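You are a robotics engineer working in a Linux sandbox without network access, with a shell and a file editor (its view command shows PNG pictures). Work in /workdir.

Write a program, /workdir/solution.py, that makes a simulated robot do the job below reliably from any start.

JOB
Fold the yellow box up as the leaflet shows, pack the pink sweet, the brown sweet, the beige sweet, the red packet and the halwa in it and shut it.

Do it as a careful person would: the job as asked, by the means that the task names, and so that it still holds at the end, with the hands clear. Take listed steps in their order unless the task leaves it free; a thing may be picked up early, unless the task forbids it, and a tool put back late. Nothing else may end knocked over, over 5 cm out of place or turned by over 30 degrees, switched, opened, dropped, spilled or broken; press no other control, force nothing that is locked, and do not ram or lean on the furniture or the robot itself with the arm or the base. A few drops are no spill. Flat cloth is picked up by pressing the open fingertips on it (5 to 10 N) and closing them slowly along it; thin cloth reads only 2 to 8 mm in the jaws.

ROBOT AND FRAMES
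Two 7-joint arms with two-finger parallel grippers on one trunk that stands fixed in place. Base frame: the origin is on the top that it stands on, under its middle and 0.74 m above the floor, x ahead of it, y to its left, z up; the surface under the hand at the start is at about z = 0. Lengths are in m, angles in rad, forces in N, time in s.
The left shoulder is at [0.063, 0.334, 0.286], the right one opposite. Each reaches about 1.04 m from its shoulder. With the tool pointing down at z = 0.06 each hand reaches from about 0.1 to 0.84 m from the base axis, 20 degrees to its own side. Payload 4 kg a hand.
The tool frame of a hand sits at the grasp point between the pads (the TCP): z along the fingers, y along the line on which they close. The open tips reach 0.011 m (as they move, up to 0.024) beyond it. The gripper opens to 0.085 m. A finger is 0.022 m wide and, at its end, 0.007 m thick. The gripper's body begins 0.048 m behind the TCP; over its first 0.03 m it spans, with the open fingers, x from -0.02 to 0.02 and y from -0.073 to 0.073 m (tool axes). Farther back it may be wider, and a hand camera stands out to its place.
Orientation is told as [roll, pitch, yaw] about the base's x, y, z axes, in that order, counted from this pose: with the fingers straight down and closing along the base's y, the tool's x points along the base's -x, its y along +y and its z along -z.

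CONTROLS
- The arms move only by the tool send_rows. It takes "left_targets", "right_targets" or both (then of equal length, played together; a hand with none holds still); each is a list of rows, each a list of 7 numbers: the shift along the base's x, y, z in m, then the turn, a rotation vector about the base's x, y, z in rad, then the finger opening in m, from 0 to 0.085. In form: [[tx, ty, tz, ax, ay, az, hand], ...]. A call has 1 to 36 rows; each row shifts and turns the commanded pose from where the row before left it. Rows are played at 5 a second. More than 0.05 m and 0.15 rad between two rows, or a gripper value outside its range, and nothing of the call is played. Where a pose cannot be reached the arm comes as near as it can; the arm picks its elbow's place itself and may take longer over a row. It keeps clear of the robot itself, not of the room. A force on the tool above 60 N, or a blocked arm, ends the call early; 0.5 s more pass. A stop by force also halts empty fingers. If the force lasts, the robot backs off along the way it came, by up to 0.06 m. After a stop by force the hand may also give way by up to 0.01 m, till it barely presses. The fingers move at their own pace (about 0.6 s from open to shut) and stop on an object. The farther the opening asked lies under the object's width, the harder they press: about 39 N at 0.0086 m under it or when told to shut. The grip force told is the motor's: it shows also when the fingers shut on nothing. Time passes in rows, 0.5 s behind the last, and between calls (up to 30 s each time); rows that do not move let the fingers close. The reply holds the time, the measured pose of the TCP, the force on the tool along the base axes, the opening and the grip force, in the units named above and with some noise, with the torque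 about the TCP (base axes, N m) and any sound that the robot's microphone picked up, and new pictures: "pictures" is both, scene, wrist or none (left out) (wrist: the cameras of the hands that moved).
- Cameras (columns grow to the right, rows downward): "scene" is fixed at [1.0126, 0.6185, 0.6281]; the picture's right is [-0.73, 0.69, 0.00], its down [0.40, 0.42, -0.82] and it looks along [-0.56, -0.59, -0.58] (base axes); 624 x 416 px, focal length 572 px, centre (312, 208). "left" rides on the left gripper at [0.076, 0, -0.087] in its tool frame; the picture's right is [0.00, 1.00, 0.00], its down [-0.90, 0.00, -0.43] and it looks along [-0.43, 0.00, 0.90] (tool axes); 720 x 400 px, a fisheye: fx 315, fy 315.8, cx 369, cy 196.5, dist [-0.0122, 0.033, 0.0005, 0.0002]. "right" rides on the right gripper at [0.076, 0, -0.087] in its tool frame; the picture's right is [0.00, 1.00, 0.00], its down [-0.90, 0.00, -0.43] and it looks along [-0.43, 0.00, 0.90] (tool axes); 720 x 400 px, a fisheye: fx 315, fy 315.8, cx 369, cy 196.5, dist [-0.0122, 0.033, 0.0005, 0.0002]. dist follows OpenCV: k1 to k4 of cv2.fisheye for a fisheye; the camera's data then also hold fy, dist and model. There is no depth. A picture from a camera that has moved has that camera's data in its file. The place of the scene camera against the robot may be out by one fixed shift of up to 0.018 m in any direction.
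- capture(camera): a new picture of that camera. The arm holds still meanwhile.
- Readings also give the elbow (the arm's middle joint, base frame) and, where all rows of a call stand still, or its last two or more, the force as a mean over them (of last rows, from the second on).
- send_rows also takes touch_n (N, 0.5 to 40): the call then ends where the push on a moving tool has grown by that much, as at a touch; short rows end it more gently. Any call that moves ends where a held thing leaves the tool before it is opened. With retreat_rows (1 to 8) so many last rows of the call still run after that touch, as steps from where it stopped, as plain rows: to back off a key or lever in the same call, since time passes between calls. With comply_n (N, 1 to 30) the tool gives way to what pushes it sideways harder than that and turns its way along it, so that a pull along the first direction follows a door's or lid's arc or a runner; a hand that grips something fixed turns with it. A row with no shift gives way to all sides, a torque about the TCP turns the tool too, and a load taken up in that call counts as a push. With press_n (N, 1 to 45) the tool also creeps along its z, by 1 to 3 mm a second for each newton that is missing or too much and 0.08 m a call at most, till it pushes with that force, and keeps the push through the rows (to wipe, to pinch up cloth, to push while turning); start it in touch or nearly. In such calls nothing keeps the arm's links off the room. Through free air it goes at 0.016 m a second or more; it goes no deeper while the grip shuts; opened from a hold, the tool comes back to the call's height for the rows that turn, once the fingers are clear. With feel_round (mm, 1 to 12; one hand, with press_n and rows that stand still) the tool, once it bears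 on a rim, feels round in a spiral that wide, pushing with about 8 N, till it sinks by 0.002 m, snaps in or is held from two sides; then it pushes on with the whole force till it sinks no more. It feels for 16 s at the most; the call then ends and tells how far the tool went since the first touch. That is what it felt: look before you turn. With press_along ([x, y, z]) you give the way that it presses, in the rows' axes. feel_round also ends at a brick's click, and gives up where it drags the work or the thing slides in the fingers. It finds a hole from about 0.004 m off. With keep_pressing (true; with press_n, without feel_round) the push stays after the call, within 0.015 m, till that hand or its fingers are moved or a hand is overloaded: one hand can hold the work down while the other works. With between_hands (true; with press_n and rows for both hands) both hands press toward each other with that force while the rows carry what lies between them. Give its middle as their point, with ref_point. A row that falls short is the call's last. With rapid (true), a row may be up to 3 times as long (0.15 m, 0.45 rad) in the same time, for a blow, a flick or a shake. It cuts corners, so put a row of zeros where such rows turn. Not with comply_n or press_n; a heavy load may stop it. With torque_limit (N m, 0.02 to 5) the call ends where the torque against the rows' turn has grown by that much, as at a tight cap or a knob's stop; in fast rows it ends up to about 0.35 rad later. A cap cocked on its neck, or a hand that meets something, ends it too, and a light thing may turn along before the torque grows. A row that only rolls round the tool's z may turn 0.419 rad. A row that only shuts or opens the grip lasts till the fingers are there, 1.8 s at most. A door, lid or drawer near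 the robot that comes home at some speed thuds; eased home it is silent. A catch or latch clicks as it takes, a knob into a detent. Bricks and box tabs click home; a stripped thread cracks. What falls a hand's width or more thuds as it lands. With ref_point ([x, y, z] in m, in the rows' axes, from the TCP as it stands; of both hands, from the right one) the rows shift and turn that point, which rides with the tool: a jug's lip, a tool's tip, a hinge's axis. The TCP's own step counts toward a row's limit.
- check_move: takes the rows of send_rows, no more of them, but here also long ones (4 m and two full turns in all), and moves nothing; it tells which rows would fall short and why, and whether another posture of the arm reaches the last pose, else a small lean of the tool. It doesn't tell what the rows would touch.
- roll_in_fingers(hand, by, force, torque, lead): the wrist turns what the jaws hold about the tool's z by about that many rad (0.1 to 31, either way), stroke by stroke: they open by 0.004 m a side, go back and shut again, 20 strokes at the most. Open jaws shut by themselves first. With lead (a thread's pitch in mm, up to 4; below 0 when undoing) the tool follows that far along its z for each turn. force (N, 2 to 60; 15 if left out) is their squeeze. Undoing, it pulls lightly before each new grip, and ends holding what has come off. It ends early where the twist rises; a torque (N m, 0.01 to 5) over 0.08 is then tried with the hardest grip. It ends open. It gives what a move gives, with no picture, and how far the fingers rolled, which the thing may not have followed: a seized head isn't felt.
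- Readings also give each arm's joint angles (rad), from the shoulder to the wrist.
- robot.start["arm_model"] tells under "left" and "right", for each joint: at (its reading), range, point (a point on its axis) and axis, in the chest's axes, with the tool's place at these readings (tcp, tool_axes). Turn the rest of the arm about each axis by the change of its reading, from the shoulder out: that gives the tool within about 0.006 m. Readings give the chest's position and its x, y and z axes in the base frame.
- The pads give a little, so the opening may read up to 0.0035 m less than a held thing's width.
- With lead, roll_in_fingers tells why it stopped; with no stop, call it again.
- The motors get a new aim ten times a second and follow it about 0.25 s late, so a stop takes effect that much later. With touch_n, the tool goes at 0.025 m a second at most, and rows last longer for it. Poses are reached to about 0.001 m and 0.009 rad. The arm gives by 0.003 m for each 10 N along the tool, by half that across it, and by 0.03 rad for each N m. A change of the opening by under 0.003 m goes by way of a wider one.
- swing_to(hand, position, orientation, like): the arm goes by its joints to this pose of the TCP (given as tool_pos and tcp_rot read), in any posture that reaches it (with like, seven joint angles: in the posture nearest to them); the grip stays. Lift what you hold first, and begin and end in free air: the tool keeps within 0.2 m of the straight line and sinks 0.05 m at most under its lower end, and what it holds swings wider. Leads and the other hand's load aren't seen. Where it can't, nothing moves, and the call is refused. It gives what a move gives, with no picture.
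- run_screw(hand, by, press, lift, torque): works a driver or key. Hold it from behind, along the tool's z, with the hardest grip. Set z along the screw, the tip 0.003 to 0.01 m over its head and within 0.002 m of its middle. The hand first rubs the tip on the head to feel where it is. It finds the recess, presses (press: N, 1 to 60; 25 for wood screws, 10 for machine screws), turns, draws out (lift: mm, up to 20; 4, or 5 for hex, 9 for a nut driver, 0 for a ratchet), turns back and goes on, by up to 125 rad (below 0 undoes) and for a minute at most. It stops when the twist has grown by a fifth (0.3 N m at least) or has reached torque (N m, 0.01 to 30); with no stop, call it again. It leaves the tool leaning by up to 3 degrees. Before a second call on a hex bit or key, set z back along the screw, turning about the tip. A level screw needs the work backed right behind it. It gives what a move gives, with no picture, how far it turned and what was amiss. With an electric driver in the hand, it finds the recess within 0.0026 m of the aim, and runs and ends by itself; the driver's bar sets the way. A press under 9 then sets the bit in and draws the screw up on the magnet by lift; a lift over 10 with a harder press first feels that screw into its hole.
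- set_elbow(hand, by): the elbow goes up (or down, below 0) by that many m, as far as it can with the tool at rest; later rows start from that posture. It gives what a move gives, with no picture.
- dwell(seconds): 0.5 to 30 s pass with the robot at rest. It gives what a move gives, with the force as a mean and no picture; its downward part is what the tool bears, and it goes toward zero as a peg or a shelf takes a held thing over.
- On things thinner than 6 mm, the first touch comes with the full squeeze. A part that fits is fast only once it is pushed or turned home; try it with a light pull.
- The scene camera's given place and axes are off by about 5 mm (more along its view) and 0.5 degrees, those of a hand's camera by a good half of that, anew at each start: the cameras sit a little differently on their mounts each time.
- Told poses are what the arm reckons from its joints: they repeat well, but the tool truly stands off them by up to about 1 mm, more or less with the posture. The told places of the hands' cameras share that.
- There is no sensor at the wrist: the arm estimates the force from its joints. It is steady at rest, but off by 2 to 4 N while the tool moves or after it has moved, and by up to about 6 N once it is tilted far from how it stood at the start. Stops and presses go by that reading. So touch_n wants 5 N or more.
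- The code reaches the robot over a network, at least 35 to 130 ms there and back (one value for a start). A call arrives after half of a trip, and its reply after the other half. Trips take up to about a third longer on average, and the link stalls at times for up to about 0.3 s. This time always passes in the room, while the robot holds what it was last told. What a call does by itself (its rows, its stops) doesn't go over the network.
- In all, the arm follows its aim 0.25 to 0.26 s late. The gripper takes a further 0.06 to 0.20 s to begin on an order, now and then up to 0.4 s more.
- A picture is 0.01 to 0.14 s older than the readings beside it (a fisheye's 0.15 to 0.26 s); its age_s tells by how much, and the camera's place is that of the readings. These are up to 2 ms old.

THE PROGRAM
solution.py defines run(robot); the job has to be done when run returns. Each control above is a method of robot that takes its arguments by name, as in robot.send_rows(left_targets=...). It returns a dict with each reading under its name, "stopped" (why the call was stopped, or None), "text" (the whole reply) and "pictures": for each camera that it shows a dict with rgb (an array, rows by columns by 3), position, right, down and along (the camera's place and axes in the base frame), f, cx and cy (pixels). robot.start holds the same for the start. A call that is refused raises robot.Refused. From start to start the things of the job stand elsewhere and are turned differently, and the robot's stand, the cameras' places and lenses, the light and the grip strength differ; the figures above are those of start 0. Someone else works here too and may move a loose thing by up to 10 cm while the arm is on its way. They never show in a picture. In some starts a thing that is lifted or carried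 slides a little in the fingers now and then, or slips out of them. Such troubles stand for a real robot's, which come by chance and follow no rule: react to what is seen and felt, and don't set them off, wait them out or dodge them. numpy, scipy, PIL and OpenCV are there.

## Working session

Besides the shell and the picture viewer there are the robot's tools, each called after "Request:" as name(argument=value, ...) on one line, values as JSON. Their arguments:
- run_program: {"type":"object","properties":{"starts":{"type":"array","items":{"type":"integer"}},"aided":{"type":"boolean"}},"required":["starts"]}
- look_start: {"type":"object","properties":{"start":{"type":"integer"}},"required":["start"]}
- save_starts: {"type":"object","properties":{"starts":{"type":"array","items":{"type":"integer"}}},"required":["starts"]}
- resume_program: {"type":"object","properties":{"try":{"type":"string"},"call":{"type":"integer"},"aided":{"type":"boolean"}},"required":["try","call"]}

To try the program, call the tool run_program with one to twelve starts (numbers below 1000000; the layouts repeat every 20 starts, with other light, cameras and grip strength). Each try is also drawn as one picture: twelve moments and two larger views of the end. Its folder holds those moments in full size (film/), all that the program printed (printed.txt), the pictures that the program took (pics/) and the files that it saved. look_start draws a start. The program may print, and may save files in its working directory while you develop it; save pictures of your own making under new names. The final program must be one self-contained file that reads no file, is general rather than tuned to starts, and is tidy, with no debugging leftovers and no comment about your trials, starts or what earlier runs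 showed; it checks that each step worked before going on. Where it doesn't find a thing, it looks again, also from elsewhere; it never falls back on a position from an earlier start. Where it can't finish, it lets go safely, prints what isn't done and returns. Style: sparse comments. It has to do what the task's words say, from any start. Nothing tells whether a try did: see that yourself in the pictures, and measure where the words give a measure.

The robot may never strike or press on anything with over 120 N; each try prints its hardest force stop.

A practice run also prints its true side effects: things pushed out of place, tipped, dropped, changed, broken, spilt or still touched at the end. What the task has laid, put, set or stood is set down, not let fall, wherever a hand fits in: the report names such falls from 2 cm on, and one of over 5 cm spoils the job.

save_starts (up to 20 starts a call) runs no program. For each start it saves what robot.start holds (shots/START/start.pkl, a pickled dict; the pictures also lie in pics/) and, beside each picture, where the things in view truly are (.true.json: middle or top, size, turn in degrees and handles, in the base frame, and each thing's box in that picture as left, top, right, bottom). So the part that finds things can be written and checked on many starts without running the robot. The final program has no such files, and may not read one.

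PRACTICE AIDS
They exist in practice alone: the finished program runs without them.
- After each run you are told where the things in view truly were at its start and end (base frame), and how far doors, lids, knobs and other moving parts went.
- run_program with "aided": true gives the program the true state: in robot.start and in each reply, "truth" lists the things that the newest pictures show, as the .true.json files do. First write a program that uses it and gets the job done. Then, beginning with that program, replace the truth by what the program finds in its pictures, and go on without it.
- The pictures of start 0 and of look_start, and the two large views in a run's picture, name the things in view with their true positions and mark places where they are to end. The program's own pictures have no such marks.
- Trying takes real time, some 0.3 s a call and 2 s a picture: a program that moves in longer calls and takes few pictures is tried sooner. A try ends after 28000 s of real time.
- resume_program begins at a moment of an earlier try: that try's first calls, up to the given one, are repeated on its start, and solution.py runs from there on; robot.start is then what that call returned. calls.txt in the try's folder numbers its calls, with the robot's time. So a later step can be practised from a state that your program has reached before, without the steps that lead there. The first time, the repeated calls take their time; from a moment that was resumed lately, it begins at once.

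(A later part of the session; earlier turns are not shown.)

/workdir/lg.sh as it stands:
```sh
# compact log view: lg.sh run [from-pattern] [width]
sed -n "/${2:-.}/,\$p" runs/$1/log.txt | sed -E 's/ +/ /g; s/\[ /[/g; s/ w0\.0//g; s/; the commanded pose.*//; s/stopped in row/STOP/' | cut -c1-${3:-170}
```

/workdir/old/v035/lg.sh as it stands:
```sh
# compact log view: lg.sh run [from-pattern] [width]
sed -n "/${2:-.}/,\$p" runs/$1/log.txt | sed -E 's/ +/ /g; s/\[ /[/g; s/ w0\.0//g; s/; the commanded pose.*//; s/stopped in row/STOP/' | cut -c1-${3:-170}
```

```bash
cd /workdir && cat fold.py
```

```text
FOLDING_PLACE, PACKING_PLACE = Frame(0.58, -0.15, 0), Frame(0.575, -0.05, 0)
LEFT_HOLD, RIGHT_HOLD = attitude(-90, -8, 30), attitude(-270, 0, -30)
ALONG, SLANT = attitude(-180), attitude(-270, 0, -25)
ROLL_X = 0.04


def attempts(count, failure):
    """Counts tries for a loop that leaves on success."""
    yield from range(count)
    raise Failed(failure)


def inspect(arms, eyes, box, hand, y, expected={}, height=0.17, axes=ALONG, x=-0.01):
    """Looks where the box is and how the panels that were worked on stand, from other places if need be."""
    for dx, dy, dz in ((0, 0, 0), (0.03, 0.03, 0.03), (-0.02, -0.02, 0.08)):
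        view = box.tool([x + dx, y + dy * (1 if hand == 'left' else -1), height + dz], axes)
        arms.go(hand, *arms.rise(hand, 0.1), in_reach(hand, view))
        arms.trim(hand)
        if eyes.follow(box, [eyes.look(hand)], expected, (None, NEARBY)):
            return
    if not eyes.follow(box, [eyes.look(camera) for camera in (hand, 'scene')], expected, (NEARBY, ANYWHERE)):
        raise Failed('the box cannot be made out')


def slide(arms, box, goal):
    """One stroke of dragging the card under two fingertips."""
    spin = np.clip(1.5 * wrap(goal.yaw - box.yaw), -rad(64), rad(64))
    shift = 1.15 * (goal.origin - box.origin)
    steps = int(max(np.linalg.norm(shift) / 0.012, abs(spin) / 0.09)) + 2
    down, stroke = {}, {}
    for hand, side, axes in (('left', 1, attitude(-90, 0, 18)), ('right', -1, attitude(-270, 0, -18))):
        tips = [box.origin + t * shift + side * 0.11 * turn(Z * spin * (t - 0.5)) @ Y + Z * CARD
                for t in np.linspace(0, 1, steps + 1)]
        touch = [against(Pose(tip - axes[:, 2] * TIP, axes, 0), Z) for tip in tips]
        down[hand] = arms.over(hand, touch[0].shifted(Z * 0.002), 0.08)
        stroke[hand] = [pressing(hand, touch[0], -14 * Z)] * 2
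        stroke[hand] += [pressing(hand, b, 6 * unit(b.pos - a.pos + 1e-6) - 14 * Z) for a, b in zip(touch, touch[1:])]
        stroke[hand] += [stroke[hand][-1], touch[-1], touch[-1].shifted(Z * 0.03)]
    arms.move(**down)
    arms.move(**stroke)
    box.put(*goal.origin[:2], box.yaw + spin / 1.5)


def survey(arms, eyes, box, yaws, height=0.2):
    poses = {}
    for hand, y, yaw in zip(HANDS, (0.05, -0.17), yaws):
        tip = box.origin * [0, 1, 0] + [0.55, y, height]
        poses[hand] = arms.rise(hand, 0.08) + [in_reach(hand, Pose(tip + Z * TIP, attitude(yaw), 0))]
    arms.move(**poses)
    for hand in HANDS:
        arms.trim(hand)
    return [eyes.look(hand) for hand in HANDS]


def place_blank(arms, eyes, box):
    eyes.follow(box, [eyes.look('scene')], {}, [ANYWHERE])
    seen = True
    for _ in attempts(12, 'the blank cannot be found or slid to a free place'):
        sights = survey(arms, eyes, box, (-90, -270), 0.2 if seen else 0.28)
        seen = eyes.follow(box, sights, {})
        if not seen:
            eyes.follow(box, [eyes.look('scene')], {}, [ANYWHERE])
        elif np.linalg.norm(box.origin - FOLDING_PLACE.origin) < 0.008 and abs(box.yaw) < rad(3):
            break
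        else:
            slide(arms, box, FOLDING_PLACE)
    eyes.calibrate(box, sights + survey(arms, eyes, box, (-180, -180)))


def hold(arms, hand, box, point, axes, force, height=0.08, **other):
    touch = against(box.tool([*point, CARD], axes), Z)
    firm = pressing(hand, touch, box.axes @ force)
    arms.move(**{hand: arms.over(hand, touch.shifted(Z * 0.002), height) + between(touch, firm, 0.008)}, **other)


class Crease:
    """A level fold line, worked with the narrow side of the shut fingers."""

    def __init__(self, hand, box, hinge, out, reach, axes):
        self.hand, self.box, self.out, self.reach, self.axes = hand, box, out, reach, axes
        self.hinge = np.array([*hinge, HINGE_Z])

    def place(self, point, force=(0, 0, 0)):
        pose = self.box.tool(self.hinge + point, self.axes, x=-0.011 * np.sign(self.axes[:, 0] @ self.out))
        return pressing(self.hand, pose, self.box.axes @ force)

    def at(self, angle, radius, inward=0.0, onward=0.0):
        along = self.out * np.cos(rad(angle)) + Z * np.sin(rad(angle))
        across = Z * np.cos(rad(angle)) - self.out * np.sin(rad(angle))
        return self.place(radius * along - CARD / 2 * across, onward * across - inward * along)

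    def beside(self, angle):
        r, a = self.reach, rad(angle)
        return self.place(self.out * (r * np.cos(a) + CARD / 2 * np.sin(a)) + Z * max(0.002, r * np.sin(a) - 0.012),
                          -4 * self.out)


def prise(arms, crease, force, top=50):
    """Lifts a flat panel by friction on its edge, and lets it spring back to a slant."""
    hand, r = crease.hand, crease.reach
    poses = arms.over(hand, crease.at(0, r + 0.007).shifted(Z * 0.002), 0.08)
    poses += [crease.at(0, r + 0.007, 0, -3), crease.at(0, r + 0.003, 0, -3)]
    poses += [crease.at(0, r, force * t, -3) for t in (0, 0.3, 0.6, 1, 1)]
    arms.go(hand, *poses)
    arms.go(hand, *[crease.at(a, r, force, min(a / 4, 4)) for a in np.linspace(0, top, 14)])
    arms.go(hand, crease.at(top, r + 0.008), crease.at(top / 2, r + 0.008), crease.at(4, r + 0.008))


def fold_over(arms, crease, angle, force, seconds):
    """Bends a slanting panel far past its place and holds it there, since it springs back."""
    hand, radius = crease.hand, crease.reach - 0.012
    arc = np.linspace(90, angle, 8)
    arms.go(hand, *[crease.beside(a) for a in range(2, 90, 6)],
            *[crease.at(a, radius, 0, np.interp(a, [angle - 15, angle], [7, force])) for a in arc])
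    arms.robot.dwell(seconds=seconds)
    peek('over')
    back = [crease.at(a, radius) for a in np.linspace(angle - 15, 0.6 * angle - 20, 6)]
    arms.go(hand, *back, back[-1].shifted(Z * 0.04))


def raise_sides(arms, eyes, box):
    for side, name in SIDES.items():
        panel = name + ' side'
        crease = Crease('right', box, (side * SIDE_X, -0.005), side * X, WALL, attitude(-180, -5 if side > 0 else 0))
        hold(arms, 'left', box, (-side * 0.045, 0.025), LEFT_HOLD, [side * 8, 0, -35])
        for attempt in attempts(4, f'the {panel} does not stay up'):
            arms.go('right', box.tool([side * 0.15, -0.07, 0.11], crease.axes))
            if box.angle[panel] < 12:
                prise(arms, crease, 17 + attempt)
            elif box.angle[panel] > 60:
                arms.go('right', *arms.over('right', crease.at(20, WALL + 0.008), 0.08))
            fold_over(arms, crease, 150 + 2 * attempt, 17, 6)
            inspect(arms, eyes, box, 'right', -0.08, {panel: 88, name + ' front ear': -30, name + ' back ear': -65})
            if box.angle[panel] > 84:
                break


def fold_ear(arms, hand, box, side, end, angle):
    axes = attitude(-180, side * 4, end * 24)
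    poses = []
    for a in rad([-50, -35, -20, *np.arange(0, angle - 3, 9), angle, angle - 25, angle - 50, angle - 75]):
        along = end * Y * np.cos(a) - side * X * np.sin(a)
        normal = side * X * np.cos(a) + end * Y * np.sin(a)
        height = np.interp(deg(a), [25, 80], [0.012, 0.026])
        point = np.array([side * (SIDE_X + 0.002), end * EAR_Y, height]) + along * 0.04 + normal * CARD / 2
        poses.append(against(box.tool(point, axes), box.axes @ normal))
    arms.go(hand, *arms.over(hand, poses[0], 0.075), *poses[1:-3])
    arms.robot.dwell(seconds=4)
    peek('ear over')
    arms.go(hand, *poses[-3:], poses[-1].shifted(Z * 0.05))


def fold_ears(arms, eyes, box, hand, end):
    ears = {side: f"{name} {'front' if end > 0 else 'back'} ear" for side, name in SIDES.items()}
    for attempt in attempts(3, 'the ears do not stay in'):
        for side in (-1, 1):
            if box.angle[ears[side]] < 74:
                fold_ear(arms, hand, box, side, end, 146 + 4 * attempt)
        inspect(arms, eyes, box, hand, end * 0.1, {'far side': 85, 'near side': 85, **dict.fromkeys(ears.values(), 82)})
        if min(box.angle[ear] for ear in ears.values()) >= 74:
            break


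def nudge_side(arms, box, side, depth):
    def at(x):
        return against(box.tool([side * x, 0.05, 0.03], attitude(-180, side * 4, 24)), box.axes @ (side * X))
    inner = at(SIDE_X - depth)
    arms.go('left', *arms.over('left', at(0.118), 0.075), *between(at(0.118), inner, 0.005), inner, inner,
            at(0.11), at(0.11).above(0.075))


def turn_ears_in(arms, eyes, box):
    fold_ears(arms, eyes, box, 'right', -1)
    arms.move(left=arms.rise('left', 0.085) + [box.tool([-0.11, 0.12, 0.085], attitude(-180, 0, 24))],
              right=[box.tool([0, -0.1, 0.11], RIGHT_HOLD)])
    hold(arms, 'right', box, (0, -0.03), RIGHT_HOLD, [0, 0, -25])
    fold_ears(arms, eyes, box, 'left', 1)
    for attempt in attempts(4, 'the sides lean outward'):
        leaning = [side for side, name in SIDES.items() if box.angle[name + ' side'] < (88 if attempt < 2 else 85)]
        if not leaning:
            break
        for side in leaning:
            nudge_side(arms, box, side, 0.003 + 0.004 * attempt)
        inspect(arms, eyes, box, 'left', 0.1, {'far side': 90, 'near side': 90})


def fork(box, x, inner, outer, force=(0, 0, 0)):
    """The open left fingers with their tips at two points (y, z) of the box."""
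    dy, dz = np.subtract(outer, inner)
    opening = np.hypot(dy, dz)
    pose = box.tool([x, *inner], attitude(-180, 0, deg(np.arctan2(-dz, dy))), opening, y=opening / 2)
    return pressing('left', pose, box.axes @ force)


def crease_inner_wall(arms, eyes, box):
    """With the narrow wall top pinned down, all the bend goes into the inner wall's own crease."""
    axes = attitude(-90, 3, 3)
    middle, tab = Crease('left', box, (0.015, INNER_Y), Y, INNER, axes), Crease('left', box, (0.06, INNER_Y), Y, INNER + TAB, axes)
    arms.go('left', box.tool([0.05, 0.24, 0.11], axes))
    for attempt in attempts(4, 'the inner wall does not lift'):
        hold(arms, 'right', box, (-0.02, INNER_Y - 0.013), attitude(-270, -32, 0), [0, 8, -38])
        peek('pinned')
        if box.angle['inner wall'] < 12:
            prise(arms, middle, 17 + attempt)
            peek('prised')
        else:
            arms.go('left', *arms.over('left', tab.at(4, tab.reach + 0.008), 0.08))
        arms.go('left', tab.at(4, tab.reach + 0.008), *[tab.beside(a) for a in range(2, 88, 5)])
        arms.robot.dwell(seconds=5)
        peek('over')
        arms.go('left', *[tab.beside(a) for a in (65, 50, 35)], tab.at(20, tab.reach + 0.02))
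        inspect(arms, eyes, box, 'left', 0.15, {'inner wall': 43}, 0.13, attitude(-90), x=0.07)
        if box.angle['inner wall'] > 30:
            break


def raise_front(arms, eyes, box):
    inner = Crease('left', box, (0.05, INNER_Y), Y, INNER + TAB, attitude(-90))
    front = Crease('left', box, (0.0, FRONT_Y), Y, INNER_Y + CARD / 2 - FRONT_Y, inner.axes)
    hold(arms, 'right', box, (0, -0.02), RIGHT_HOLD, [0, 8, -35])
    for attempt in attempts(3, 'the inner wall does not stay over'):
        arms.go('left', *arms.over('left', inner.at(4, inner.reach + 0.008), 0.08))
        fold_over(arms, inner, 146 + 3 * attempt, 7, 5)
        inspect(arms, eyes, box, 'left', 0.14, {'inner wall': 84}, 0.13, inner.axes, x=0.03)
        if box.angle['inner wall'] > 75:
            break
    for attempt in attempts(4, 'the front wall does not lift'):
        if box.angle['front wall'] < 12:
            prise(arms, front, 17 + attempt)
            peek('prised')
        else:
            arms.go('left', *arms.over('left', front.at(4, front.reach + 0.008), 0.08))
        arms.go('left', *[front.beside(a) for a in range(2, 93, 6)])
        arms.robot.dwell(seconds=5)
        peek('over')
        arms.go('left', *[front.beside(a) for a in (75, 60, 45)], front.at(25, front.reach + 0.02))
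        inspect(arms, eyes, box, 'left', 0.17, {'front wall': 50, 'inner wall': 84})
        if box.angle['front wall'] > 30:
            break


def roll_front(arms, box):
    """One finger stands the front wall up, and the other swings the inner wall down over the ears."""
    def straddle(inner, outer, push):
        return fork(box, ROLL_X, np.array(inner) / 1000, np.array(outer) / 1000, -push * Y)

    arms.go('left', straddle((95, 115), (150, 63), 0), straddle((67, 67), (122, 15), 0))
    for stage in (((29, 79), (84, 27), 7), ((41, 58), (84, 26), 7), ((43, 45), (84, 24), 7), ((49, 34), (84, 22), 6),
                  ((58, 25), (84, 20), 4), ((66, 20), (84, 19), 2)):
        arms.insist('left', straddle(*stage), step=0.004)
        peek('rolled')
        if np.linalg.norm(arms.lag('left')) > 0.02:
            return False
    return True


def latch_front(arms, box):
    """The left fingers keep the double wall together while the right ones press its tabs into their slots."""
    def squeeze(opening, height=0.02):
        return box.tool([ROLL_X, 0.078, height], ALONG, opening)

    def press(hand, top, *forces):
        for force in forces:
            if arms.clicks < heard + 2:
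                arms.insist(hand, *[pressing(hand, top, box.axes @ [0, -0.25 * force, -force])] * 5, step=0.004)
                peek('press %d' % force)

    axes = attitude(-270, -18, 0)
    right_top = against(box.tool([-0.075, 0.077, 0.053], axes), Z)
    heard = arms.clicks
    arms.insist('left', squeeze(0.014), squeeze(0.007), squeeze(0.007))
    peek('squeezed')
    arms.insist('right', *arms.rise('right', 0.075), box.tool([-0.075, -0.02, 0.08], axes),
                right_top.shifted(Z * 0.02), right_top.shifted(Z * 0.006))
    press('right', right_top, 20, 32)
    if arms.clicks < heard + 2:
        arms.insist('left', squeeze(0.007, 0.01), step=0.002)
        peek('slid')
    press('right', right_top, 42)
    arms.insist('left', squeeze(0.05))
    arms.go('left', squeeze(0.05).above(0.075))
    peek('left off')
    if arms.clicks < heard + 2:
        left_top = box.tool([0.05, 0.077, 0.053], ALONG)
        arms.go('left', left_top.shifted(Z * 0.02), left_top.shifted(Z * 0.02), left_top.shifted(Z * 0.004))
        press('right', right_top, 35)
        press('left', left_top, 15, 28, 40)
        arms.go('left', *arms.rise('left', 0.08))
    arms.go('right', right_top, right_top.shifted(Z * 0.02), right_top.shifted(box.axes @ [-0.02, -0.09, 0.04]), step=0.015)
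    return arms.clicks > heard


def fold_front(arms, eyes, box):
    crease_inner_wall(arms, eyes, box)
    raise_front(arms, eyes, box)
    if not roll_front(arms, box):
        raise Failed('the inner wall jams')
    latched = latch_front(arms, box)
    box.angle.update({'front wall': 90, 'wall top': 85, 'inner wall': 95, 'far front ear': 90, 'near front ear': 90})
    arms.go('right', box.tool([-0.1, -0.16, 0.1], ALONG))
    inspect(arms, eyes, box, 'left', 0.04, {'front wall': 90})
    if not latched:
        raise Failed('the tabs do not click home')


def carry(arms, eyes, box, goal):
    def grip(frame, opening):
        return frame.tool([ROLL_X, 0.078, 0.025], ALONG, opening)
    for _ in attempts(3, 'the box cannot be slid to the tray'):
        arms.go('left', *arms.over('left', grip(box, 0.04), 0.07), grip(box, 0), grip(box, 0))
        arms.insist('left', grip(goal, 0), step=0.015)
        arms.insist('left', grip(goal, 0.04))
        box.put(*goal.origin[:2], goal.yaw)
        inspect(arms, eyes, box, 'left', 0.02)
        if np.linalg.norm(box.origin - goal.origin) < 0.015:
            break
```

```bash
cd /workdir && cat lid.py pack.py
```

```text
def ray(angle):
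    return Z * np.sin(rad(angle)) - Y * np.cos(rad(angle))


def lid_hinge(wall):
    return np.array([0, -FRONT_Y, HINGE_Z]) + WALL * ray(wall)


def corner(box, point, force=(0, 0, 0)):
    return pressing('right', box.tool(point, SLANT, x=-0.011), box.axes @ force)


def on_lid(box, wall, lid, radius, force=(0, 0, 0)):
    normal = -ray(wall + lid + 90)
    pose = against(box.tool(lid_hinge(wall) + radius * ray(wall + lid) + normal * CARD / 2, SLANT), box.axes @ normal)
    return pressing('right', pose, box.axes @ force)


def crease_lid(arms, eyes, box):
    """Creases the wings to stand by themselves, and the flap less, so that its spring will hold the lid."""
    lid_hold = attitude(-90, -8, 28)
    for side, name in SIDES.items():
        panel, crease = name + ' wing', Crease('right', box, (side * WING_X, -0.222), side * X, TUCK, ALONG)
        hold(arms, 'left', box, (-side * 0.045, -0.185), lid_hold, [side * 11, 0, -45], right=[box.tool([-0.01, -0.29, 0.17], ALONG)])
        inspect(arms, eyes, box, 'right', -0.29)
        for attempt in attempts(4, f'the {panel} does not stay up'):
            arms.go('right', box.tool([side * 0.15, -0.28, 0.09], ALONG))
            if box.angle[panel] < 12:
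                prise(arms, crease, 15 + attempt)
            else:
                arms.go('right', *arms.over('right', crease.at(4, TUCK + 0.008), 0.08))
            fold_over(arms, crease, 168 + 2 * attempt, 12, 6)
            inspect(arms, eyes, box, 'right', -0.29, {panel: 98})
            if box.angle[panel] > 88:
                break
    crease = Crease('right', box, (0, LID_END), -Y, TUCK, attitude(-270))
    hold(arms, 'left', box, (0, -0.185), lid_hold, [0, -11, -45], right=[box.tool([0, -0.34, 0.1], crease.axes)])
    for attempt in attempts(4, 'the flap does not stay up'):
        if box.angle['flap'] < 12:
            prise(arms, crease, 16 + attempt)
        else:
            arms.go('right', *arms.over('right', crease.at(4, TUCK + 0.008), 0.08))
        fold_over(arms, crease, 97 + 3 * attempt, 7, 4)
        inspect(arms, eyes, box, 'right', -0.31, {'flap': 59})
        if box.angle['flap'] > 45:
            break


def hold_front(arms, box, force):
    top = box.tool([0, 0.087, 0.0495], LEFT_HOLD)
    arms.go('left', *arms.over('left', top.shifted(Z * 0.004), 0.08), *between(top, pressing('left', top, box.axes @ force), 0.008))
    return top


def lift_lid(arms, box):
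    """Takes the standing flap between the fingers and swings the lid up by it."""
    flap = box.angle['flap']

    def pinch(lid, opening, off=0.0):
        point = lid_hinge(0) + LID * ray(lid) + (0.035 + off) * ray(lid + flap)
        return Pose(box.world(point), box.axes @ attitude(-180, 0, lid + flap - 90), opening)
    arms.go('right', pinch(0, 0.03, 0.05), pinch(0, 0.03), pinch(0, 0.03), pinch(0, 0))
    peek('pinched')
    arms.go('right', *[pinch(a, 0) for a in range(4, 57, 4)])
    peek('lifted')
    arms.go('right', pinch(40, 0), pinch(28, 0), pinch(24, 0.04), pinch(24, 0.04), pinch(24, 0.04, 0.04))


def lever_back(arms, box):
    """Stands the lid up, then lifts the back wall by a push at the lid's root."""
    def at(wall, force):
        point = lid_hinge(wall) + [0, -0.0015, np.interp(wall, [30, 60], [0.009, 0.003])]
        return corner(box, point, -force * ray(wall) + min(3, wall / 3) * ray(wall + 90))
    hinge = lid_hinge(0)
    arms.go('right', corner(box, [0, -0.33, 0.13]), corner(box, [0, -0.33, 0.015]),
            *[corner(box, hinge + 0.138 * ray(a)) for a in range(6, 91, 6)])
    arms.go('right', corner(box, hinge + [0, -0.002, 0.02]), at(0, 0), step=0.02)
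    arms.go('right', at(0, 5), at(0, 10), at(0, 13), at(0, 13), *[at(b, np.interp(b, [25, 65], [13, 3])) for b in range(4, 69, 4)])
    peek('back 68')
    arms.go('right', on_lid(box, 75, 50, 0.011), on_lid(box, 85, 50, 0.01), step=0.005)
    arms.robot.dwell(seconds=4)
    peek('back up')
    arms.go('right', *[at(b, 0) for b in (70, 55, 40, 25)], corner(box, [0, -0.17, 0.03]))


def raise_back(arms, eyes, box):
    for _ in attempts(3, 'the back wall does not stay up'):
        hold_front(arms, box, [0, -7, -35])
        if box.angle['back wall'] + box.angle['lid'] < 10:
            lift_lid(arms, box)
        lever_back(arms, box)
        inspect(arms, eyes, box, 'left', 0.06, {'back wall': 42, 'lid': 43}, 0.2)
        if box.angle['back wall'] > 25:
            break


def shut(arms, eyes, box):
    """The right hand leans the back wall home; the left takes the lid's front edge in a fork and tucks the flap in."""
    def on_top(wall, slope, clear=0.0):
        return (lid_hinge(wall) + (LID - 0.022) * ray(slope) - (CARD / 2 + clear) * ray(slope + 90))[1:]

    def tuck(wall, slope, flap, push=0.0, clear=0.0):
        outer = lid_hinge(wall) + LID * ray(slope) + 0.022 * ray(slope + flap) - (CARD / 2 + clear) * ray(slope + flap + 90)
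        return fork(box, 0, on_top(wall, slope, clear), outer[1:], [0, -push, -push / 2])

    def lower(slope, lean, opening):
        return fork(box, 0, on_top(89, slope), on_top(89, slope) + opening * ray(180 + lean)[1:], -2 * Z)

    top = hold_front(arms, box, [0, -5, -25])
    arms.go('right', on_lid(box, 20, 30, 0.014), on_lid(box, 35, 35, 0.012))
    arms.go('right', on_lid(box, 50, 42, 0.012), on_lid(box, 70, 50, 0.011, 2 * ray(210)), on_lid(box, 90, 55, 0.008, 4 * ray(235)),
            step=0.005)
    arms.go('right', on_lid(box, 90, 65, 0.0, [0, 8, -18]), step=0.004)
    peek('firm')
    arms.go('left', top, top.shifted(box.axes @ [0, 0.01, 0.006]), top.shifted(box.axes @ [0, 0.05, 0.02]), step=0.012)
    inspect(arms, eyes, box, 'left', 0.13, {'back wall': 89, 'lid': 66})
    wall, flap = box.angle['back wall'], box.angle['flap']
    slope = wall + box.angle['lid']
    first = tuck(wall, slope, flap, clear=0.012)
    arms.go('left', first.shifted(box.axes @ [0, 0.06, 0.03]), first.shifted(box.axes @ [0, 0.005, 0.02]), first)
    arms.go('left', tuck(wall, slope, flap), tuck(86, 158, 85, 2), tuck(87, 160, 108, 4), step=0.004)
    peek('bent')
    arms.insist('left', tuck(87, 164, 108, 4), tuck(87, 168, 108, 4), step=0.004)
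    peek('tucked')
    arms.insist('left', lower(169, 25, 0.034), lower(170, 5, 0.034), step=0.004)
    arms.insist('left', lower(174, 0, 0.034), step=0.004)
    arms.insist('left', lower(177, 0, 0.02), lower(180, 0, 0.001), step=0.004)
    arms.robot.dwell(seconds=2)
    peek('shut')
    arms.move(left=[lower(160, 0, 0.001), box.tool([0, 0.13, 0.13], ALONG)], right=arms.rise('right', 0.1) + [corner(box, [0, -0.16, 0.12])])
    arms.robot.dwell(seconds=5)
    box.angle['flap'] = 90
    inspect(arms, eyes, box, 'left', 0.13, {'back wall': 89, 'lid': 90})


OVERVIEWS = [(0.48, 0.3), (0.45, 0.48), (0.55, 0.12), (0.55, -0.02), (0.38, 0.36), (0.58, 0.4), (0.4, 0.62)]
GRIPS = [(0.022, 0), (0.007, 0), (0.007, 0.014), (0.007, -0.014)]
GRIP_HEIGHT, CARRY_Z = 0.0085, 0.072


def astride(item, height, opening, along=0.0):
    """The left fingers on both sides of a thing, leaning toward their camera."""
    return in_reach('left', item.tool([0, along, height], attitude(-90, 0, 8), opening))


class Packer:
    def __init__(self, arms, eyes, box):
        self.arms, self.eyes, self.box = arms, eyes, box
        self.seen, self.packed = {}, []

    def place(self, name):
        return Frame(*self.box.world([*ITEMS[name].place, 0])[:2], self.box.yaw, CARD)

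    def is_in(self, item):
        return bool(np.all(np.abs(self.box.local(item.origin)[:2]) < [0.078, 0.06]))

    def is_placed(self, name):
        item, place = self.seen[name], self.place(name)
        askew = name != 'halwa' and abs(wrap(2 * (item.yaw - place.yaw))) > rad(14)
        return np.all(np.abs(place.local(item.origin)) < 0.006) and not askew

    def facing(self, name, item):
        """Turns a thing's frame so that the wrist keeps clear of the shoulder, or near the box of the lid."""
        out = item.origin - SHOULDER['left']
        best = self.box.yaw if self.box.local(item.origin)[1] < 0.14 else np.arctan2(out[1], out[0]) - rad(70)
        return Frame(*item.origin[:2], best if name == 'halwa' else best + wrap(2 * (item.yaw - best)) / 2, item.origin[2])

    def travel(self, pose, **options):
        here = self.arms.aim['left']
        height = np.clip(max(pose.tip()[2], here.tip()[2]), CARRY_Z, 0.15)
        far = np.linalg.norm((pose.tip() - here.tip())[:2]) > 0.03
        return self.arms.go('left', *[in_reach('left', end.above(height)) for end in (here, pose) if far], pose, **options)

    def look(self):
        self.arms.trim('left')
        return self.eyes.look('left')

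    def search(self, name):
        for x, y in OVERVIEWS:
            self.travel(in_reach('left', Pose([x, y, 0.28], attitude(-90), 0.085)))
            sight = self.look()
            for other in ITEMS:
                if other not in self.packed and other not in self.seen:
                    item = spot(sight, other, np.array([x, y, TRAY_Z]), 0.25)
                    if item:
                        self.seen[other] = self.facing(other, item)
            if name in self.seen:
                return
        raise Failed(f'the {name} is nowhere to be seen')

    def check(self, name, span):
        """Looks at a thing again from close by; tells whether it lies where it lay, or gives None if it is not seen."""
        item, sight = self.seen[name], self.look()
        now = spot(sight, name, item.origin, span) or spot(sight, name, item.origin, 0.008, True)
        if now:
            self.seen[name] = now = self.facing(name, now)
            return bool(np.linalg.norm(now.origin - item.origin) < 0.012 and abs(now.yaw - item.yaw) < 0.5)

    def holds(self, name):
        return self.arms.reply['left_grasp_force'] > 2 and abs(self.arms.width('left') - ITEMS[name].width) < 0.005

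    def let_go(self, opening):
        here = self.arms.aim['left']
        opened = Pose(here.tip() - here.axes[:, 2] * tip_length(opening), here.axes, opening)
        self.arms.go('left', opened, opened, opened.shifted(Z * 0.02), in_reach('left', opened.above(0.1)))

    def grasp(self, name, opening, along):
        arms, item = self.arms, self.seen[name]
        arms.go('left', astride(item, 0.03, opening, along))
        if not arms.go('left', astride(item, GRIP_HEIGHT, opening, along), step=0.005, touch_n=9):
            for squeeze in (0.0016, 0.0026):
                arms.go('left', *[astride(item, GRIP_HEIGHT, ITEMS[name].width - squeeze, along)] * 3)
                log('   grip', name, arms.width('left'), arms.reply['left_grasp_force'])
                if self.holds(name):
                    return True
        self.let_go(opening)

    def put_in(self, name, along):
        """Carries the thing over the wall, allows for a slide in the fingers or a moved box, and sets it down."""
        arms, box, grip, place = self.arms, self.box, self.arms.aim['left'].opening, self.place(name)
        del self.seen[name]
        way = in_reach('left', arms.aim['left'].above(CARRY_Z)), astride(place, CARRY_Z - CARD, grip, along)
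        if not arms.go('left', *way, step=0.03) and self.holds(name):
            sight, before = self.look(), box.state()
            self.eyes.follow(box, [sight], {}, (None, NEARBY))
            if np.all(np.abs(box.state() - before)[:3] < [0.006, 0.006, 0.05]):
                box.adopt(before)
            under = CARRY_Z - GRIP_HEIGHT
            held = spot(sight, name, place.world(Z * (under - CARD)), 0.025, True, [under])
            slid = place.local(held.origin)[1] + 0.002 if held else 0
            log('   shift', round(slid * 1000, 1))
            along -= slid * (abs(slid) > 0.006)
            self.seen[name] = place = self.place(name)
            arms.go('left', astride(place, CARRY_Z - CARD, grip, along))
            arms.go('left', astride(place, GRIP_HEIGHT - 0.001, grip, along), step=0.005, touch_n=7)
        self.let_go(ITEMS[name].width + 0.006)

    def pack(self, name):
        unseen = misses = carried = 0
        for _ in attempts(14, f'the {name} cannot be put in the box'):
            if name not in self.seen:
                self.search(name)
            item = self.seen[name]
            room, along = GRIPS[max(misses % len(GRIPS), self.is_in(item))]
            opening = min(0.085, ITEMS[name].width + room)
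            self.travel(astride(item, 0.096, opening).shifted(item.axes @ X * (0, 0.05, -0.05)[unseen % 3]))
            still = self.check(name, 0.12)
            if still is None:
                unseen += 1
                if unseen % 3 != 1:
                    del self.seen[name]
            elif self.is_placed(name) or (self.is_in(self.seen[name]) and misses + carried > 3):
                return self.packed.append(name)
            elif still:
                self.travel(astride(self.seen[name], 0.046, opening, along))
                still = self.check(name, 0.04)
                if (still or (still is None and misses > 0)) and self.grasp(name, opening, along):
                    self.put_in(name, along)
                    carried += 1
                elif still is not False:
                    misses += 1


def get_ready(arms):
    posture = [0.2, 0.5, 0, 1.5, 0, 1.2, -1.2]
    ready = Pose([0.5, 0.2, 0.27], attitude(-90), 0)
    arms.move(left=[arms.aim['left'].opened(0)], right=[Pose([0.52, -0.2, 0.26], attitude(-180), 0)])
    try:
        arms.swing('left', ready, posture)
    except arms.robot.Refused as e:
        log('REFUSED', e)
        arms.go('left', Pose([0.5, 0.3, 0.33], attitude(-45), 0))
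        arms.swing('left', ready, posture)


def run(robot):
    arms, eyes, box = Arms(robot), Eyes(robot), Box()
    try:
        get_ready(arms)
        place_blank(arms, eyes, box)
        raise_sides(arms, eyes, box)
        turn_ears_in(arms, eyes, box)
        fold_front(arms, eyes, box)
        carry(arms, eyes, box, PACKING_PLACE)
        crease_lid(arms, eyes, box)
        raise_back(arms, eyes, box)
        packer = Packer(arms, eyes, box)
        for name in ITEMS:
            packer.pack(name)
        shut(arms, eyes, box)
    except Failed as failure:
        log('FAILED', failure)
        print('Not done:', failure)
    log('real', time.time() - T0)
```

```bash
cd /workdir && cat sight.py things.py dev.py deveyes.py
```

```text
class Sight:
    """One picture, with how yellow it is and where a gripper hides the view."""

    def __init__(self, picture, mount):
        self.picture, self.mount, self.f = picture, mount, picture['f']
        self.rgb = cv2.GaussianBlur(np.float32(picture['rgb']), (0, 0), 0.6)
        r, g, b = cv2.split(self.rgb)
        self.yellow = np.clip(((g - 0.3 * r - 0.7 * b) / (r + 12) - 0.12) / 0.14, 0, 1)
        dark = np.uint8((self.rgb.max(2) < 110) & (r - b < 0.42 * r + 5))
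        dark = cv2.morphologyEx(cv2.medianBlur(dark, 5), cv2.MORPH_OPEN, np.ones((8, 8)))
        self.clear = 1 - np.float32(cv2.dilate(dark, np.ones((11, 11)), borderValue=1))

    def camera(self):
        axes = np.array([self.picture[key] for key in ('right', 'down', 'along')]).T
        return self.picture['position'] + axes @ self.mount[3:], axes @ turn(self.mount[:3])

    def sample(self, image, rays):
        lens, (x, y, z) = self.picture, np.moveaxis(np.atleast_2d(rays), -1, 0)
        radius = np.hypot(x, y) + 1e-9
        angle = np.minimum(np.arctan2(radius, z), 1.4)
        bent = angle * np.polyval([*lens['dist'][::-1], 1], angle ** 2) if lens.get('model') == 'fisheye' else np.tan(angle)
        columns, rows = lens['cx'] + self.f * bent * x / radius, lens['cy'] + lens.get('fy', self.f) * bent * y / radius
        values = cv2.remap(image, np.float32(columns), np.float32(rows), cv2.INTER_LINEAR)
        return values.reshape(rays.shape[:-1] + image.shape[2:])

    def at(self, image, points):
        position, axes = self.camera()
        return self.sample(image, (points - position) @ axes)


Edges = namedtuple('Edges', 'chosen rays across offsets strength')
Area = namedtuple('Area', 'span spins')
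NEARBY, ANYWHERE = Area(0.12, [0]), Area(0.25, rad(range(0, 360, 60)))


class BoxFinder:
    """Fits the jointed card to the borders of the yellow in pictures."""

    def __init__(self):
        self.card, self.tolerance = Card(), 6

    def edges(self, sight, state, reach):
        """The borders that should show, and the best step from yellow within so many pixels of each."""
        card, folded = self.card, self.card.fold(state, sight.camera())
        rays = card.rays(folded)
        tangents = np.einsum('nij,nj->ni', folded[0][card.owner], card.tangent)
        across, chosen = unit(np.cross(rays, tangents)) / sight.f, np.flatnonzero(sight.sample(sight.clear, rays) > 0.5)

        def change(pixels):
            ray, step = rays[chosen], pixels * across[chosen]
            return np.subtract(*card.looks_yellow(folded, np.r_[ray - step, ray + step]).reshape(2, -1) * 1)

        way = change(0.3)
        chosen, way = chosen[way != 0], way[way != 0]
        across[chosen] *= way[:, None]
        chosen = chosen[change(2) > 0]
        if not len(chosen):
            return Edges(chosen, rays[:0], rays[:0], *np.zeros((2, 0)))
        steps = np.arange(-reach - 2.5, reach + 2.6, 0.5)
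        profile = sight.sample(sight.yellow, rays[chosen, None] + across[chosen, None] * steps[:, None])
        fall = cv2.filter2D(profile, -1, np.array([[1, 1, 1, 1, 0.5, 0, -0.5, -1, -1, -1, -1]]) / 4.5)[:, 5:-5]
        fall *= 1 - 0.3 * (steps[5:-5] / reach) ** 2
        return Edges(chosen, rays[chosen], across[chosen] * sight.f ** 2, steps[5:-5][fall.argmax(1)], fall.max(1))

    def score(self, sights, state, reach):
        """How many borders are where the state wants them, less those that are missing; and the share found."""
        found = np.clip(np.concatenate([self.edges(sight, state, reach).strength for sight in sights]) / 0.5, 0, 1)
        return (2 * found - 1).sum(), found.sum() / max(len(found), 40)

    def refine(self, sights, start, loose, reaches, mounts=()):
        """Least squares on the pose, on the creases that are loose by so many rad, and on the given cameras' mounts."""
        slack = np.r_[0.02, 0.02, 0.1, np.broadcast_to(loose, len(PLAN)), ([0.006] * 3 + [0.003] * 3) * len(mounts), 0.5]
        free, values = np.flatnonzero(slack), np.r_[start, np.ravel(mounts), 0]

        def settle(x):
            changed = values.copy()
            changed[free] += x * slack[free]
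            for mount, new in zip(mounts, changed[len(start):-1].reshape(-1, 6)):
                mount[:] = new
            return changed[:len(start)], changed[-1]

        def misfit(x):
            state, bleed = settle(x)
            pixels = np.concatenate([
                (((self.card.rays(self.card.fold(state, sight.camera()), edges.chosen) - edges.rays) * edges.across).sum(1)
                 - edges.offsets + bleed) * (edges.strength > 0.25) for sight, edges in zip(sights, seen)]) / (0.4 + reach / 8)
            return np.r_[0.4 * np.sign(pixels) * np.sqrt(np.log1p(pixels ** 2)), x]

        x = np.zeros(len(free))
        for reach in reaches:
            seen = [self.edges(sight, settle(x)[0], reach) for sight in sights]
            x = least_squares(misfit, x, max_nfev=8, ftol=1e-3).x
        return settle(x)[0]

    def search(self, sights, state, span):
        """The best place on a grid round the state: yellow on the panels, and none on the table beside them."""
        turns, shifts = self.card.fold(np.r_[0, 0, 0, state[3:]], (np.zeros(3), np.eye(3)))
        on = np.concatenate([(0.75 * self.card.rim[self.card.owner == i][::9] + 0.25 * outline.mean(0)) @ turns[i].T + shifts[i]
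                             for i, (_, outline) in enumerate(PLAN.values())])
        table = np.stack(np.meshgrid(np.arange(-0.18, 0.19, 0.025), np.arange(-0.36, 0.23, 0.025), 0), -1).reshape(-1, 3)
        gap = (np.linalg.norm((table[:, None] - on)[..., :2], axis=2) - 0.4 * on[:, 2]).min(1)
        points = np.r_[on, table[(gap > 0.03) & (gap < 0.055)]]
        weights = np.where(np.arange(len(points)) < len(on), 1, -1.5)
        maps = [cv2.GaussianBlur((sight.yellow - 0.4) * sight.clear, (0, 0), 3) for sight in sights]
        state = state.copy()
        for span, spin, count in ((span, 0.52, round(span / 0.018)), (0.016, 0.12, 4)):
            grid = np.linspace(-span, span, 2 * count + 1)
            places = np.stack(np.meshgrid(state[0] + grid, state[1] + grid, 0), -1).reshape(-1, 3)
            yaws = state[2] + np.linspace(-spin, spin, 9)
            scores = np.array([sum(sight.at(image, places[:, None] + points @ turn(Z * yaw).T) @ weights
                                   for sight, image in zip(sights, maps)) for yaw in yaws])
            i, j = np.unravel_index(scores.argmax(), scores.shape)
            state[:3] = *places[j, :2], yaws[i]
        return state

    def scan(self, sights, state, panel):
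        index = PANELS.index(panel)
        length = np.ptp(PLAN[panel][1] @ self.card.planes[index, 2, :3])
        angles = np.arange(*rad([-70, 110] if panel.endswith(' ear') else [0, 125]), 0.0035 / length)
        tries = np.tile(state, (len(angles), 1))
        tries[:, index + 3] = angles
        return max([state, *tries], key=lambda other: self.score(sights, other, 3)[0] - 3 * np.abs(other - state).sum())

    def fit(self, sights, state, moved):
        state = self.refine(sights, state, 0, (14, 6))
        for panel in moved:
            state = self.scan(sights, state, panel)
        loose = [0.15 if panel in moved else 0.04 * (abs(angle) > 0.1) for panel, angle in zip(PANELS, state[3:])]
        return self.refine(sights, state, loose, (6, 3, 2))

    def follow(self, box, sights, expected, searches=(None, NEARBY, ANYWHERE)):
        """Updates the box from pictures, trying the panels that were worked on as expected and as they were before."""
        starts = [box.state(**expected), box.state()][:1 + bool(expected)]
        for area in searches:
            guesses = starts if not area else [self.search(sights, start + np.eye(len(start))[2] * spin, area.span)
                                               for start in starts for spin in area.spins]
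            fits = [self.fit(sights, guess, expected) for guess in guesses]
            (_, share), best = max(((self.score(sights, state, self.tolerance), state) for state in fits), key=lambda pair: pair[0])
            log('   follow', area and area.span, round(share, 2))
            if share > 0.7:
                box.adopt(best)
                return True
        return False


def tone(rgb):
    """Lightness, redness and yellowness, on a scale on which the light only adds a constant."""
    return np.log(np.float32(rgb) + 20) @ np.float32([[0.4, 2, 0], [0.4, -2, 1.2], [0.4, 0, -1.2]])


def pattern(kind, yaw, step):
    """A thing's top as a small map of tones, and the weight of each cell."""
    cells = np.arange(-round(0.04 / step), round(0.04 / step) + 1) * step
    x, y = np.meshgrid(cells, cells)
    u, v = x * np.cos(yaw) + y * np.sin(yaw), y * np.cos(yaw) - x * np.sin(yaw)
    along, across = (abs(u), abs(v)) if kind.width > kind.length else (abs(v), abs(u))

    def inside(margin):
        return np.clip(0.5 + margin / 0.006, 0, 1)[..., None]

    long, short = max(kind[:2]) / 2, min(kind[:2]) / 2
    if long == short:
        weight, label = inside(long - 0.004 - np.hypot(u, v)), 0.3 * inside(0.001 - abs(np.hypot(u, v) - 0.02))
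        text = inside(np.minimum(0.0155 - along, 0.0065 - across)) * [0.4, 0.48, 0.1]
    else:
        weight, label = inside(np.minimum(long - along, short - across) - 0.002), inside(long / 2 - along)
        text = inside(np.minimum(0.016 - along, 0.003 - across)) * [0.2, 0.3, 0.34]
    return tone((kind.colour + label * np.subtract(LABEL, kind.colour)) * (1 - text)), np.float32(weight[..., 0] / weight.sum())


def match(sight, kind, centre, span, step, yaws):
    """Where, round a point at the height of its top, a thing's pattern fits best: the fit (up to 1), place and yaw."""
    fine, every = np.arange(-span - 0.04, span + 0.04, 0.001), np.s_[::round(step * 1000), ::round(step * 1000)]
    points = np.stack(np.meshgrid(centre[0] + fine, centre[1] + fine, centre[2]), -1)[:, :, 0]
    plan, points = tone(cv2.GaussianBlur(sight.at(sight.rgb, points), (0, 0), 1.8)[every]), points[every]
    margin, found = round(0.04 / step), []
    for yaw in yaws:
        tones, weight = pattern(kind, yaw, step)
        usual = np.tensordot(weight, tones)
        tones -= usual
        mean = cv2.filter2D(plan, -1, weight)
        shared = sum(cv2.filter2D(plan[..., c], -1, tones[..., c] * weight) for c in range(3))
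        spread = cv2.filter2D((plan ** 2).sum(2), -1, weight) - (mean ** 2).sum(2) + np.tensordot(weight, tones ** 2).sum()
        cast = np.maximum(((mean - usual) ** 2 * [0.1, 0.5, 0.5]).sum(2) - 0.03, 0)
        fits = (2 * shared / (spread + cast))[margin:-margin, margin:-margin]
        cell = np.unravel_index(fits.argmax(), fits.shape)
        found.append((fits[cell], points[cell[0] + margin, cell[1] + margin], yaw))
    return max(found, key=lambda entry: entry[0])


def has_text(sight, kind, top, yaw):
    along = turn(Z * yaw) @ (X if kind.width > kind.length else Y)
    lines = top + np.linspace(-0.014, 0.014, 29)[:, None] * along + np.outer([-0.011, 0, 0.011], np.cross(Z, along))[:, None]
    before, text, after = sight.at(sight.rgb, lines)[..., 1].mean(1)
    return text < 0.92 * min(before, after)


def spot(sight, name, centre, span, awaited=False, levels=(TRAY_Z, TRAY_Z + 0.02)):
    """Finds the named thing near a point under it. Its size in the picture tells on which level it lies."""
    def on_level(z):
        return camera + (top - camera) * (z + kind.height - camera[2]) / (top - camera)[2]

    kind, camera = ITEMS[name], sight.camera()[0]
    _, top, yaw = match(sight, kind, centre + Z * kind.height, span, 0.003, rad(range(0, 180, 12)))
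    level = max(levels, key=lambda z: match(sight, kind, on_level(z - 0.003), 0.005, 0.001, [yaw])[0])
    fit, top, yaw = match(sight, kind, on_level(level), 0.005, 0.001, yaw + rad(range(-9, 10, 2)))
    rival = max(match(sight, other, top, 0.008, 0.002, [yaw, yaw + np.pi / 2])[0] for other in ITEMS.values() if other != kind)
    spotted(sight, name, centre, span, fit, rival, *top[:2], yaw, level, has_text(sight, kind, top, yaw))
    plain = fit > max(0.7 if name == 'halwa' else 0.8, rival) and has_text(sight, kind, top, yaw)
    if plain or (awaited and fit > max(0.55, rival - 0.2)):
        return Frame(*top[:2], yaw, level)


class Eyes(BoxFinder):
    def __init__(self, robot):
        super().__init__()
        self.robot, self.mounts = robot, {camera: np.zeros(6) for camera in (*HANDS, 'scene')}

    def look(self, camera):
        return Sight(self.robot.capture(camera=camera)['pictures'][camera], self.mounts[camera])

    def calibrate(self, box, sights):
        """Learns from several views of the flat blank how the hands' cameras sit on their mounts."""
        state = self.refine(sights, box.state(), 0, (14, 6))
        box.adopt(self.refine(sights, state, 0, (8, 4, 3, 2), [self.mounts[hand] for hand in HANDS]))
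        self.tolerance = 2.5
import time, sys, re, pickle
LOG=open('log.txt','w'); T0=time.time()
np.set_printoptions(precision=4,suppress=True,linewidth=200)
def log(*a):
    print(*a,file=LOG); LOG.flush()
CUR={'n':0}; TRUTH={}; TRUE_ITEMS={}
def trace(arms,paths,options):
    r=arms.reply; s=''
    for h in (HANDS if r['stopped'] else paths):
        m=arms.pose(h); a=arms.aim[h]; B=CUR.get('box') or Frame(0,0,0)
        s+=' %s%s e%.0f F%s w%.1f'%(h[0],(B.local(m.tip())*1000).round().astype(int),np.linalg.norm(m.pos-a.pos)*1000,(arms.force(h)@B.axes).round().astype(int),arms.width(h)*1000)
    extra=[l for l in r['text'].split('\n') if not re.match(r'(left_|right_|chest|clock|left joints allow|right joints allow)',l)]
    log('  %.1f %s%s'%(r['clock'],[f.name for f in __import__('traceback').extract_stack() if f.name not in('go','move','insist','trace')][-1],s),' | '.join(e[:110] for e in extra))
def tname(p):
    return 'yellow box '+{'flap':'lid flap'}.get(p,p).replace('far','left').replace('near','right').replace(' wing',' lid wing')
def absorb(things):
    sweets=[t for t in things if t['name']=='sweet']
    for t in things:
        if t['name']!='sweet': TRUTH[t['name']]=t
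        if t['name'] in ITEMS: TRUE_ITEMS[t['name']]=t
    for t in sweets:
        if t['size'][2]<0.019: TRUE_ITEMS['beige sweet']=t
    two=[t for t in sweets if t['size'][2]>=0.019]
    if len(two)==2: TRUE_ITEMS['pink sweet'],TRUE_ITEMS['brown sweet']=two
    elif two and 'pink sweet' in TRUE_ITEMS:
        TRUE_ITEMS[min(('pink sweet','brown sweet'),key=lambda n:np.linalg.norm(np.subtract(TRUE_ITEMS[n]['centre'],two[0]['centre'])))]=two[0]
    if 'yellow box' in TRUTH:
        b=TRUTH['yellow box']; CUR['box']=Frame(b['centre'][0],b['centre'][1],wrap(rad(b['yaw']+180)))
def true_angles():
    return {p:TRUTH[tname(p)].get('now',0.) if tname(p) in TRUTH and p!='floor' else 0. for p in PANELS}
def short(p): return ''.join(w[0] for w in p.split()) if ' ' in p else p
def state(tag):
    if 'yellow box' not in TRUTH: return log('#',tag)
    b=TRUTH['yellow box']; A=true_angles(); old=CUR.get('said',{})
    log('#',tag,'(%.0f %.0f %.0f t%d)'%(b['centre'][0]*1000,b['centre'][1]*1000,deg(CUR['box'].yaw),b['tilt']),' '.join('%s=%.0f'%(''.join(w[0] for w in p.split()) if ' ' in p else p,a) for p,a in A.items() if abs(a-old.get(p,0))>=1.5))
    CUR['said']={p:(a if abs(a-old.get(p,0))>=1.5 else old.get(p,0)) for p,a in A.items()}
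def is_mock(): return type(CUR['robot']).__name__=='Mock'
def peek(tag,camera='scene'):
    if is_mock() or 'truth' not in CUR['robot'].start: return
    absorb(CUR['robot'].capture(camera=camera).get('truth',[])); state(tag)
def record(kind,pictures,**more):
    if is_mock(): return
    CUR['n']+=1; b=CUR.get('box')
    pickle.dump(dict(kind=kind,pictures=pictures,pose=b and (*b.origin[:2],b.yaw),angles=true_angles(),items=dict(TRUE_ITEMS),**more),open('obs%03d.pkl'%CUR['n'],'wb'))
def joints(arms):
    log('   q',arms.reply['left_joint angles'],arms.reply['right_joint angles'])
def layout(robot):
    b=[t for t in robot.start['truth'] if t['name']=='yellow box'][0]
    return int(np.argmin(np.linalg.norm(np.array(LAYOUTS)-b['centre'][:2],axis=1)))
LAYOUTS=[[0.544, -0.019], [0.553, -0.084], [0.575, 0.099], [0.54, -0.046], [0.536, -0.065], [0.546, -0.129], [0.54, -0.089], [0.607, -0.142], [0.551, 0.004], [0.543, -0.017], [0.576, -0.124], [0.6, 0.009], [0.612, 0.002], [0.564, 0.013], [0.546, 0.046], [0.582, -0.095], [0.567, -0.145], [0.597, -0.001], [0.568, -0.037], [0.608, -0.094]]
def spotted(sight,name,centre,span,fit,rival,x,y,yaw,level,text):
    t=TRUE_ITEMS.get(name); e=''
    if t and 'truth' in CUR['robot'].start:
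        c=t['centre']; d=turn(Z*-rad(t['yaw']))@[x-c[0],y-c[1],0]*1000
        e='err %.1f %.1f %.0f true (%.0f %.0f %.0f y%d t%d)'%(d[0],d[1],deg(wrap(2*(yaw-rad(t['yaw']+(0 if name=='red packet' else 90))))/2),*(np.array(c)*1000),t['yaw'],t['tilt'])
    log('# spot',name,'span',span,'%.2f/%.2f'%(fit,rival),'at %.0f %.0f %.0f%s'%(x*1000,y*1000,level*1000,'' if text else ' NOTEXT'),e)
    if CUR.get('saved') is not sight: record('item',[sight.picture],name=name,mount=sight.mount.copy(),centre=centre,span=span); CUR['saved']=sight
PlainEyes=Eyes
class Eyes(PlainEyes):
    def __init__(self,robot):
        super().__init__(robot); CUR['robot']=robot; absorb(robot.start.get('truth',[]))
    def look(self,camera):
        o=self.robot.capture(camera=camera)
        if not is_mock(): absorb(o.get('truth',[]))
        return Sight(dict(o['pictures'][camera],name=camera),self.mounts[camera])
    def report(self,tag,box,expected=()):
        if 'truth' not in self.robot.start:
            CUR['box']=Frame(*box.origin[:2],box.yaw)
            return log('#',tag,'(%.0f %.0f %.1f)'%(*(box.origin[:2]*1000),deg(box.yaw)),' '.join('%s=%.0f'%(short(p),box.angle[p]) for p in expected))
        b=CUR['box']; A=true_angles()
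        log('#',tag,'(%.0f %.0f %.0f) err (%.1f %.1f %.1f)'%(*(b.origin[:2]*1000),deg(b.yaw),*((box.origin-b.origin)[:2]*1000),deg(wrap(box.yaw-b.yaw))),' '.join('%s=%.0f/%.0f'%(short(p),box.angle[p],a) for p,a in A.items() if p in expected or abs(a-box.angle[p])>6))
    def calibrate(self,box,sights):
        if is_mock(): return
        record('calibrate',[s.picture for s in sights]); super().calibrate(box,sights); self.report('CAL',box); log('   mounts',*[np.r_[deg(m[:3]),m[3:]*1000].round(1) for m in self.mounts.values()])
    def follow(self,box,sights,expected,*more):
        if is_mock():
            CUR['k']=CUR.get('k',0)+1; box.angle.update(expected)
            if CUR['k']<3: box.put(*CUR['box'].origin[:2],CUR['box'].yaw)
            return True
        record('follow',[s.picture for s in sights],expected=dict(expected),before=box.state(),mounts=[s.mount.copy() for s in sights],more=[[a and tuple(a) for a in m] for m in more])
        ok=super().follow(box,sights,expected,*more); self.report('LOOK%d%s'%(CUR['n'],'' if ok else ' LOST'),box,expected)
        return ok
plain_spot=spot
def spot(sight,name,centre,span,*more):
    if not is_mock(): return plain_spot(sight,name,centre,span,*more)
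    if span<0.13: return Frame(*centre[:2],CUR.get('yaw',0) if centre[1]>0.1 else 0,centre[2])
    t=TRUE_ITEMS[name]; CUR['yaw']=rad(t['yaw']+90); return Frame(*t['centre'][:2],CUR['yaw'],TRAY_Z)
def resume(robot,source=None):
    """source: an earlier obs pickle that gives the mounts."""
    arms,eyes,box=Arms(robot),Eyes(robot),Box()
    if not is_mock():
        for c in ('scene','left','right'): eyes.look(c)
    for h in HANDS:
        if arms.width(h)<0.004: arms.aim[h].opening=0
        if arms.force(h)[2]>8:
            arms.go(h,arms.aim[h].shifted(Z*0.03),arms.aim[h].shifted(Z*0.06)); arms.resync(h)
    eyes.tolerance=2.5 if source else 5
    if source:
        for h,m in zip(HANDS,source): eyes.mounts[h][:]=np.r_[rad(m[:3]),np.array(m[3:])/1000]
    b=CUR['box']; box.put(*b.origin[:2],b.yaw); box.angle.update(true_angles()); state('resumed')
    return arms,eyes,box
```

```bash
cd /workdir && sh lg.sh 036_start26 'inner wall' 200 | tail -60; ls runs/036_start26 runs/036_start26/pics | head -100
```

```text
runs/036_start26:
calls.txt
film
film.png
log.txt
obs001.pkl
obs002.pkl
obs003.pkl
obs004.pkl
obs005.pkl
obs006.pkl
obs007.pkl
obs008.pkl
obs009.pkl
obs010.pkl
obs011.pkl
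obs012.pkl
obs013.pkl
pics
printed.txt
solution.py

runs/036_start26/pics:
000_left.json
000_left.png
000_right.json
000_right.png
000_scene.json
000_scene.png
005_scene.json
005_scene.png
007_left.json
007_left.png
008_right.json
008_right.png
014_left.json
014_left.png
015_right.json
015_right.png
017_left.json
017_left.png
018_right.json
018_right.png
030_scene.json
030_scene.png
034_right.json
034_right.png
046_scene.json
046_scene.png
049_right.json
049_right.png
053_scene.json
053_scene.png
058_scene.json
058_scene.png
061_right.json
061_right.png
068_scene.json
068_scene.png
073_scene.json
073_scene.png
076_left.json
076_left.png
081_left.json
081_left.png
085_scene.json
085_scene.png
089_scene.json
089_scene.png
093_scene.json
093_scene.png
096_left.json
096_left.png
102_scene.json
102_scene.png
105_left.json
105_left.png
110_scene.json
110_scene.png
113_scene.json
113_scene.png
116_left.json
116_left.png
119_scene.json
119_scene.png
121_scene.json
121_scene.png
123_scene.json
123_scene.png
127_scene.json
127_scene.png
129_scene.json
129_scene.png
131_scene.json
131_scene.png
133_scene.json
133_scene.png
136_scene.json
136_scene.png
138_scene.json
```

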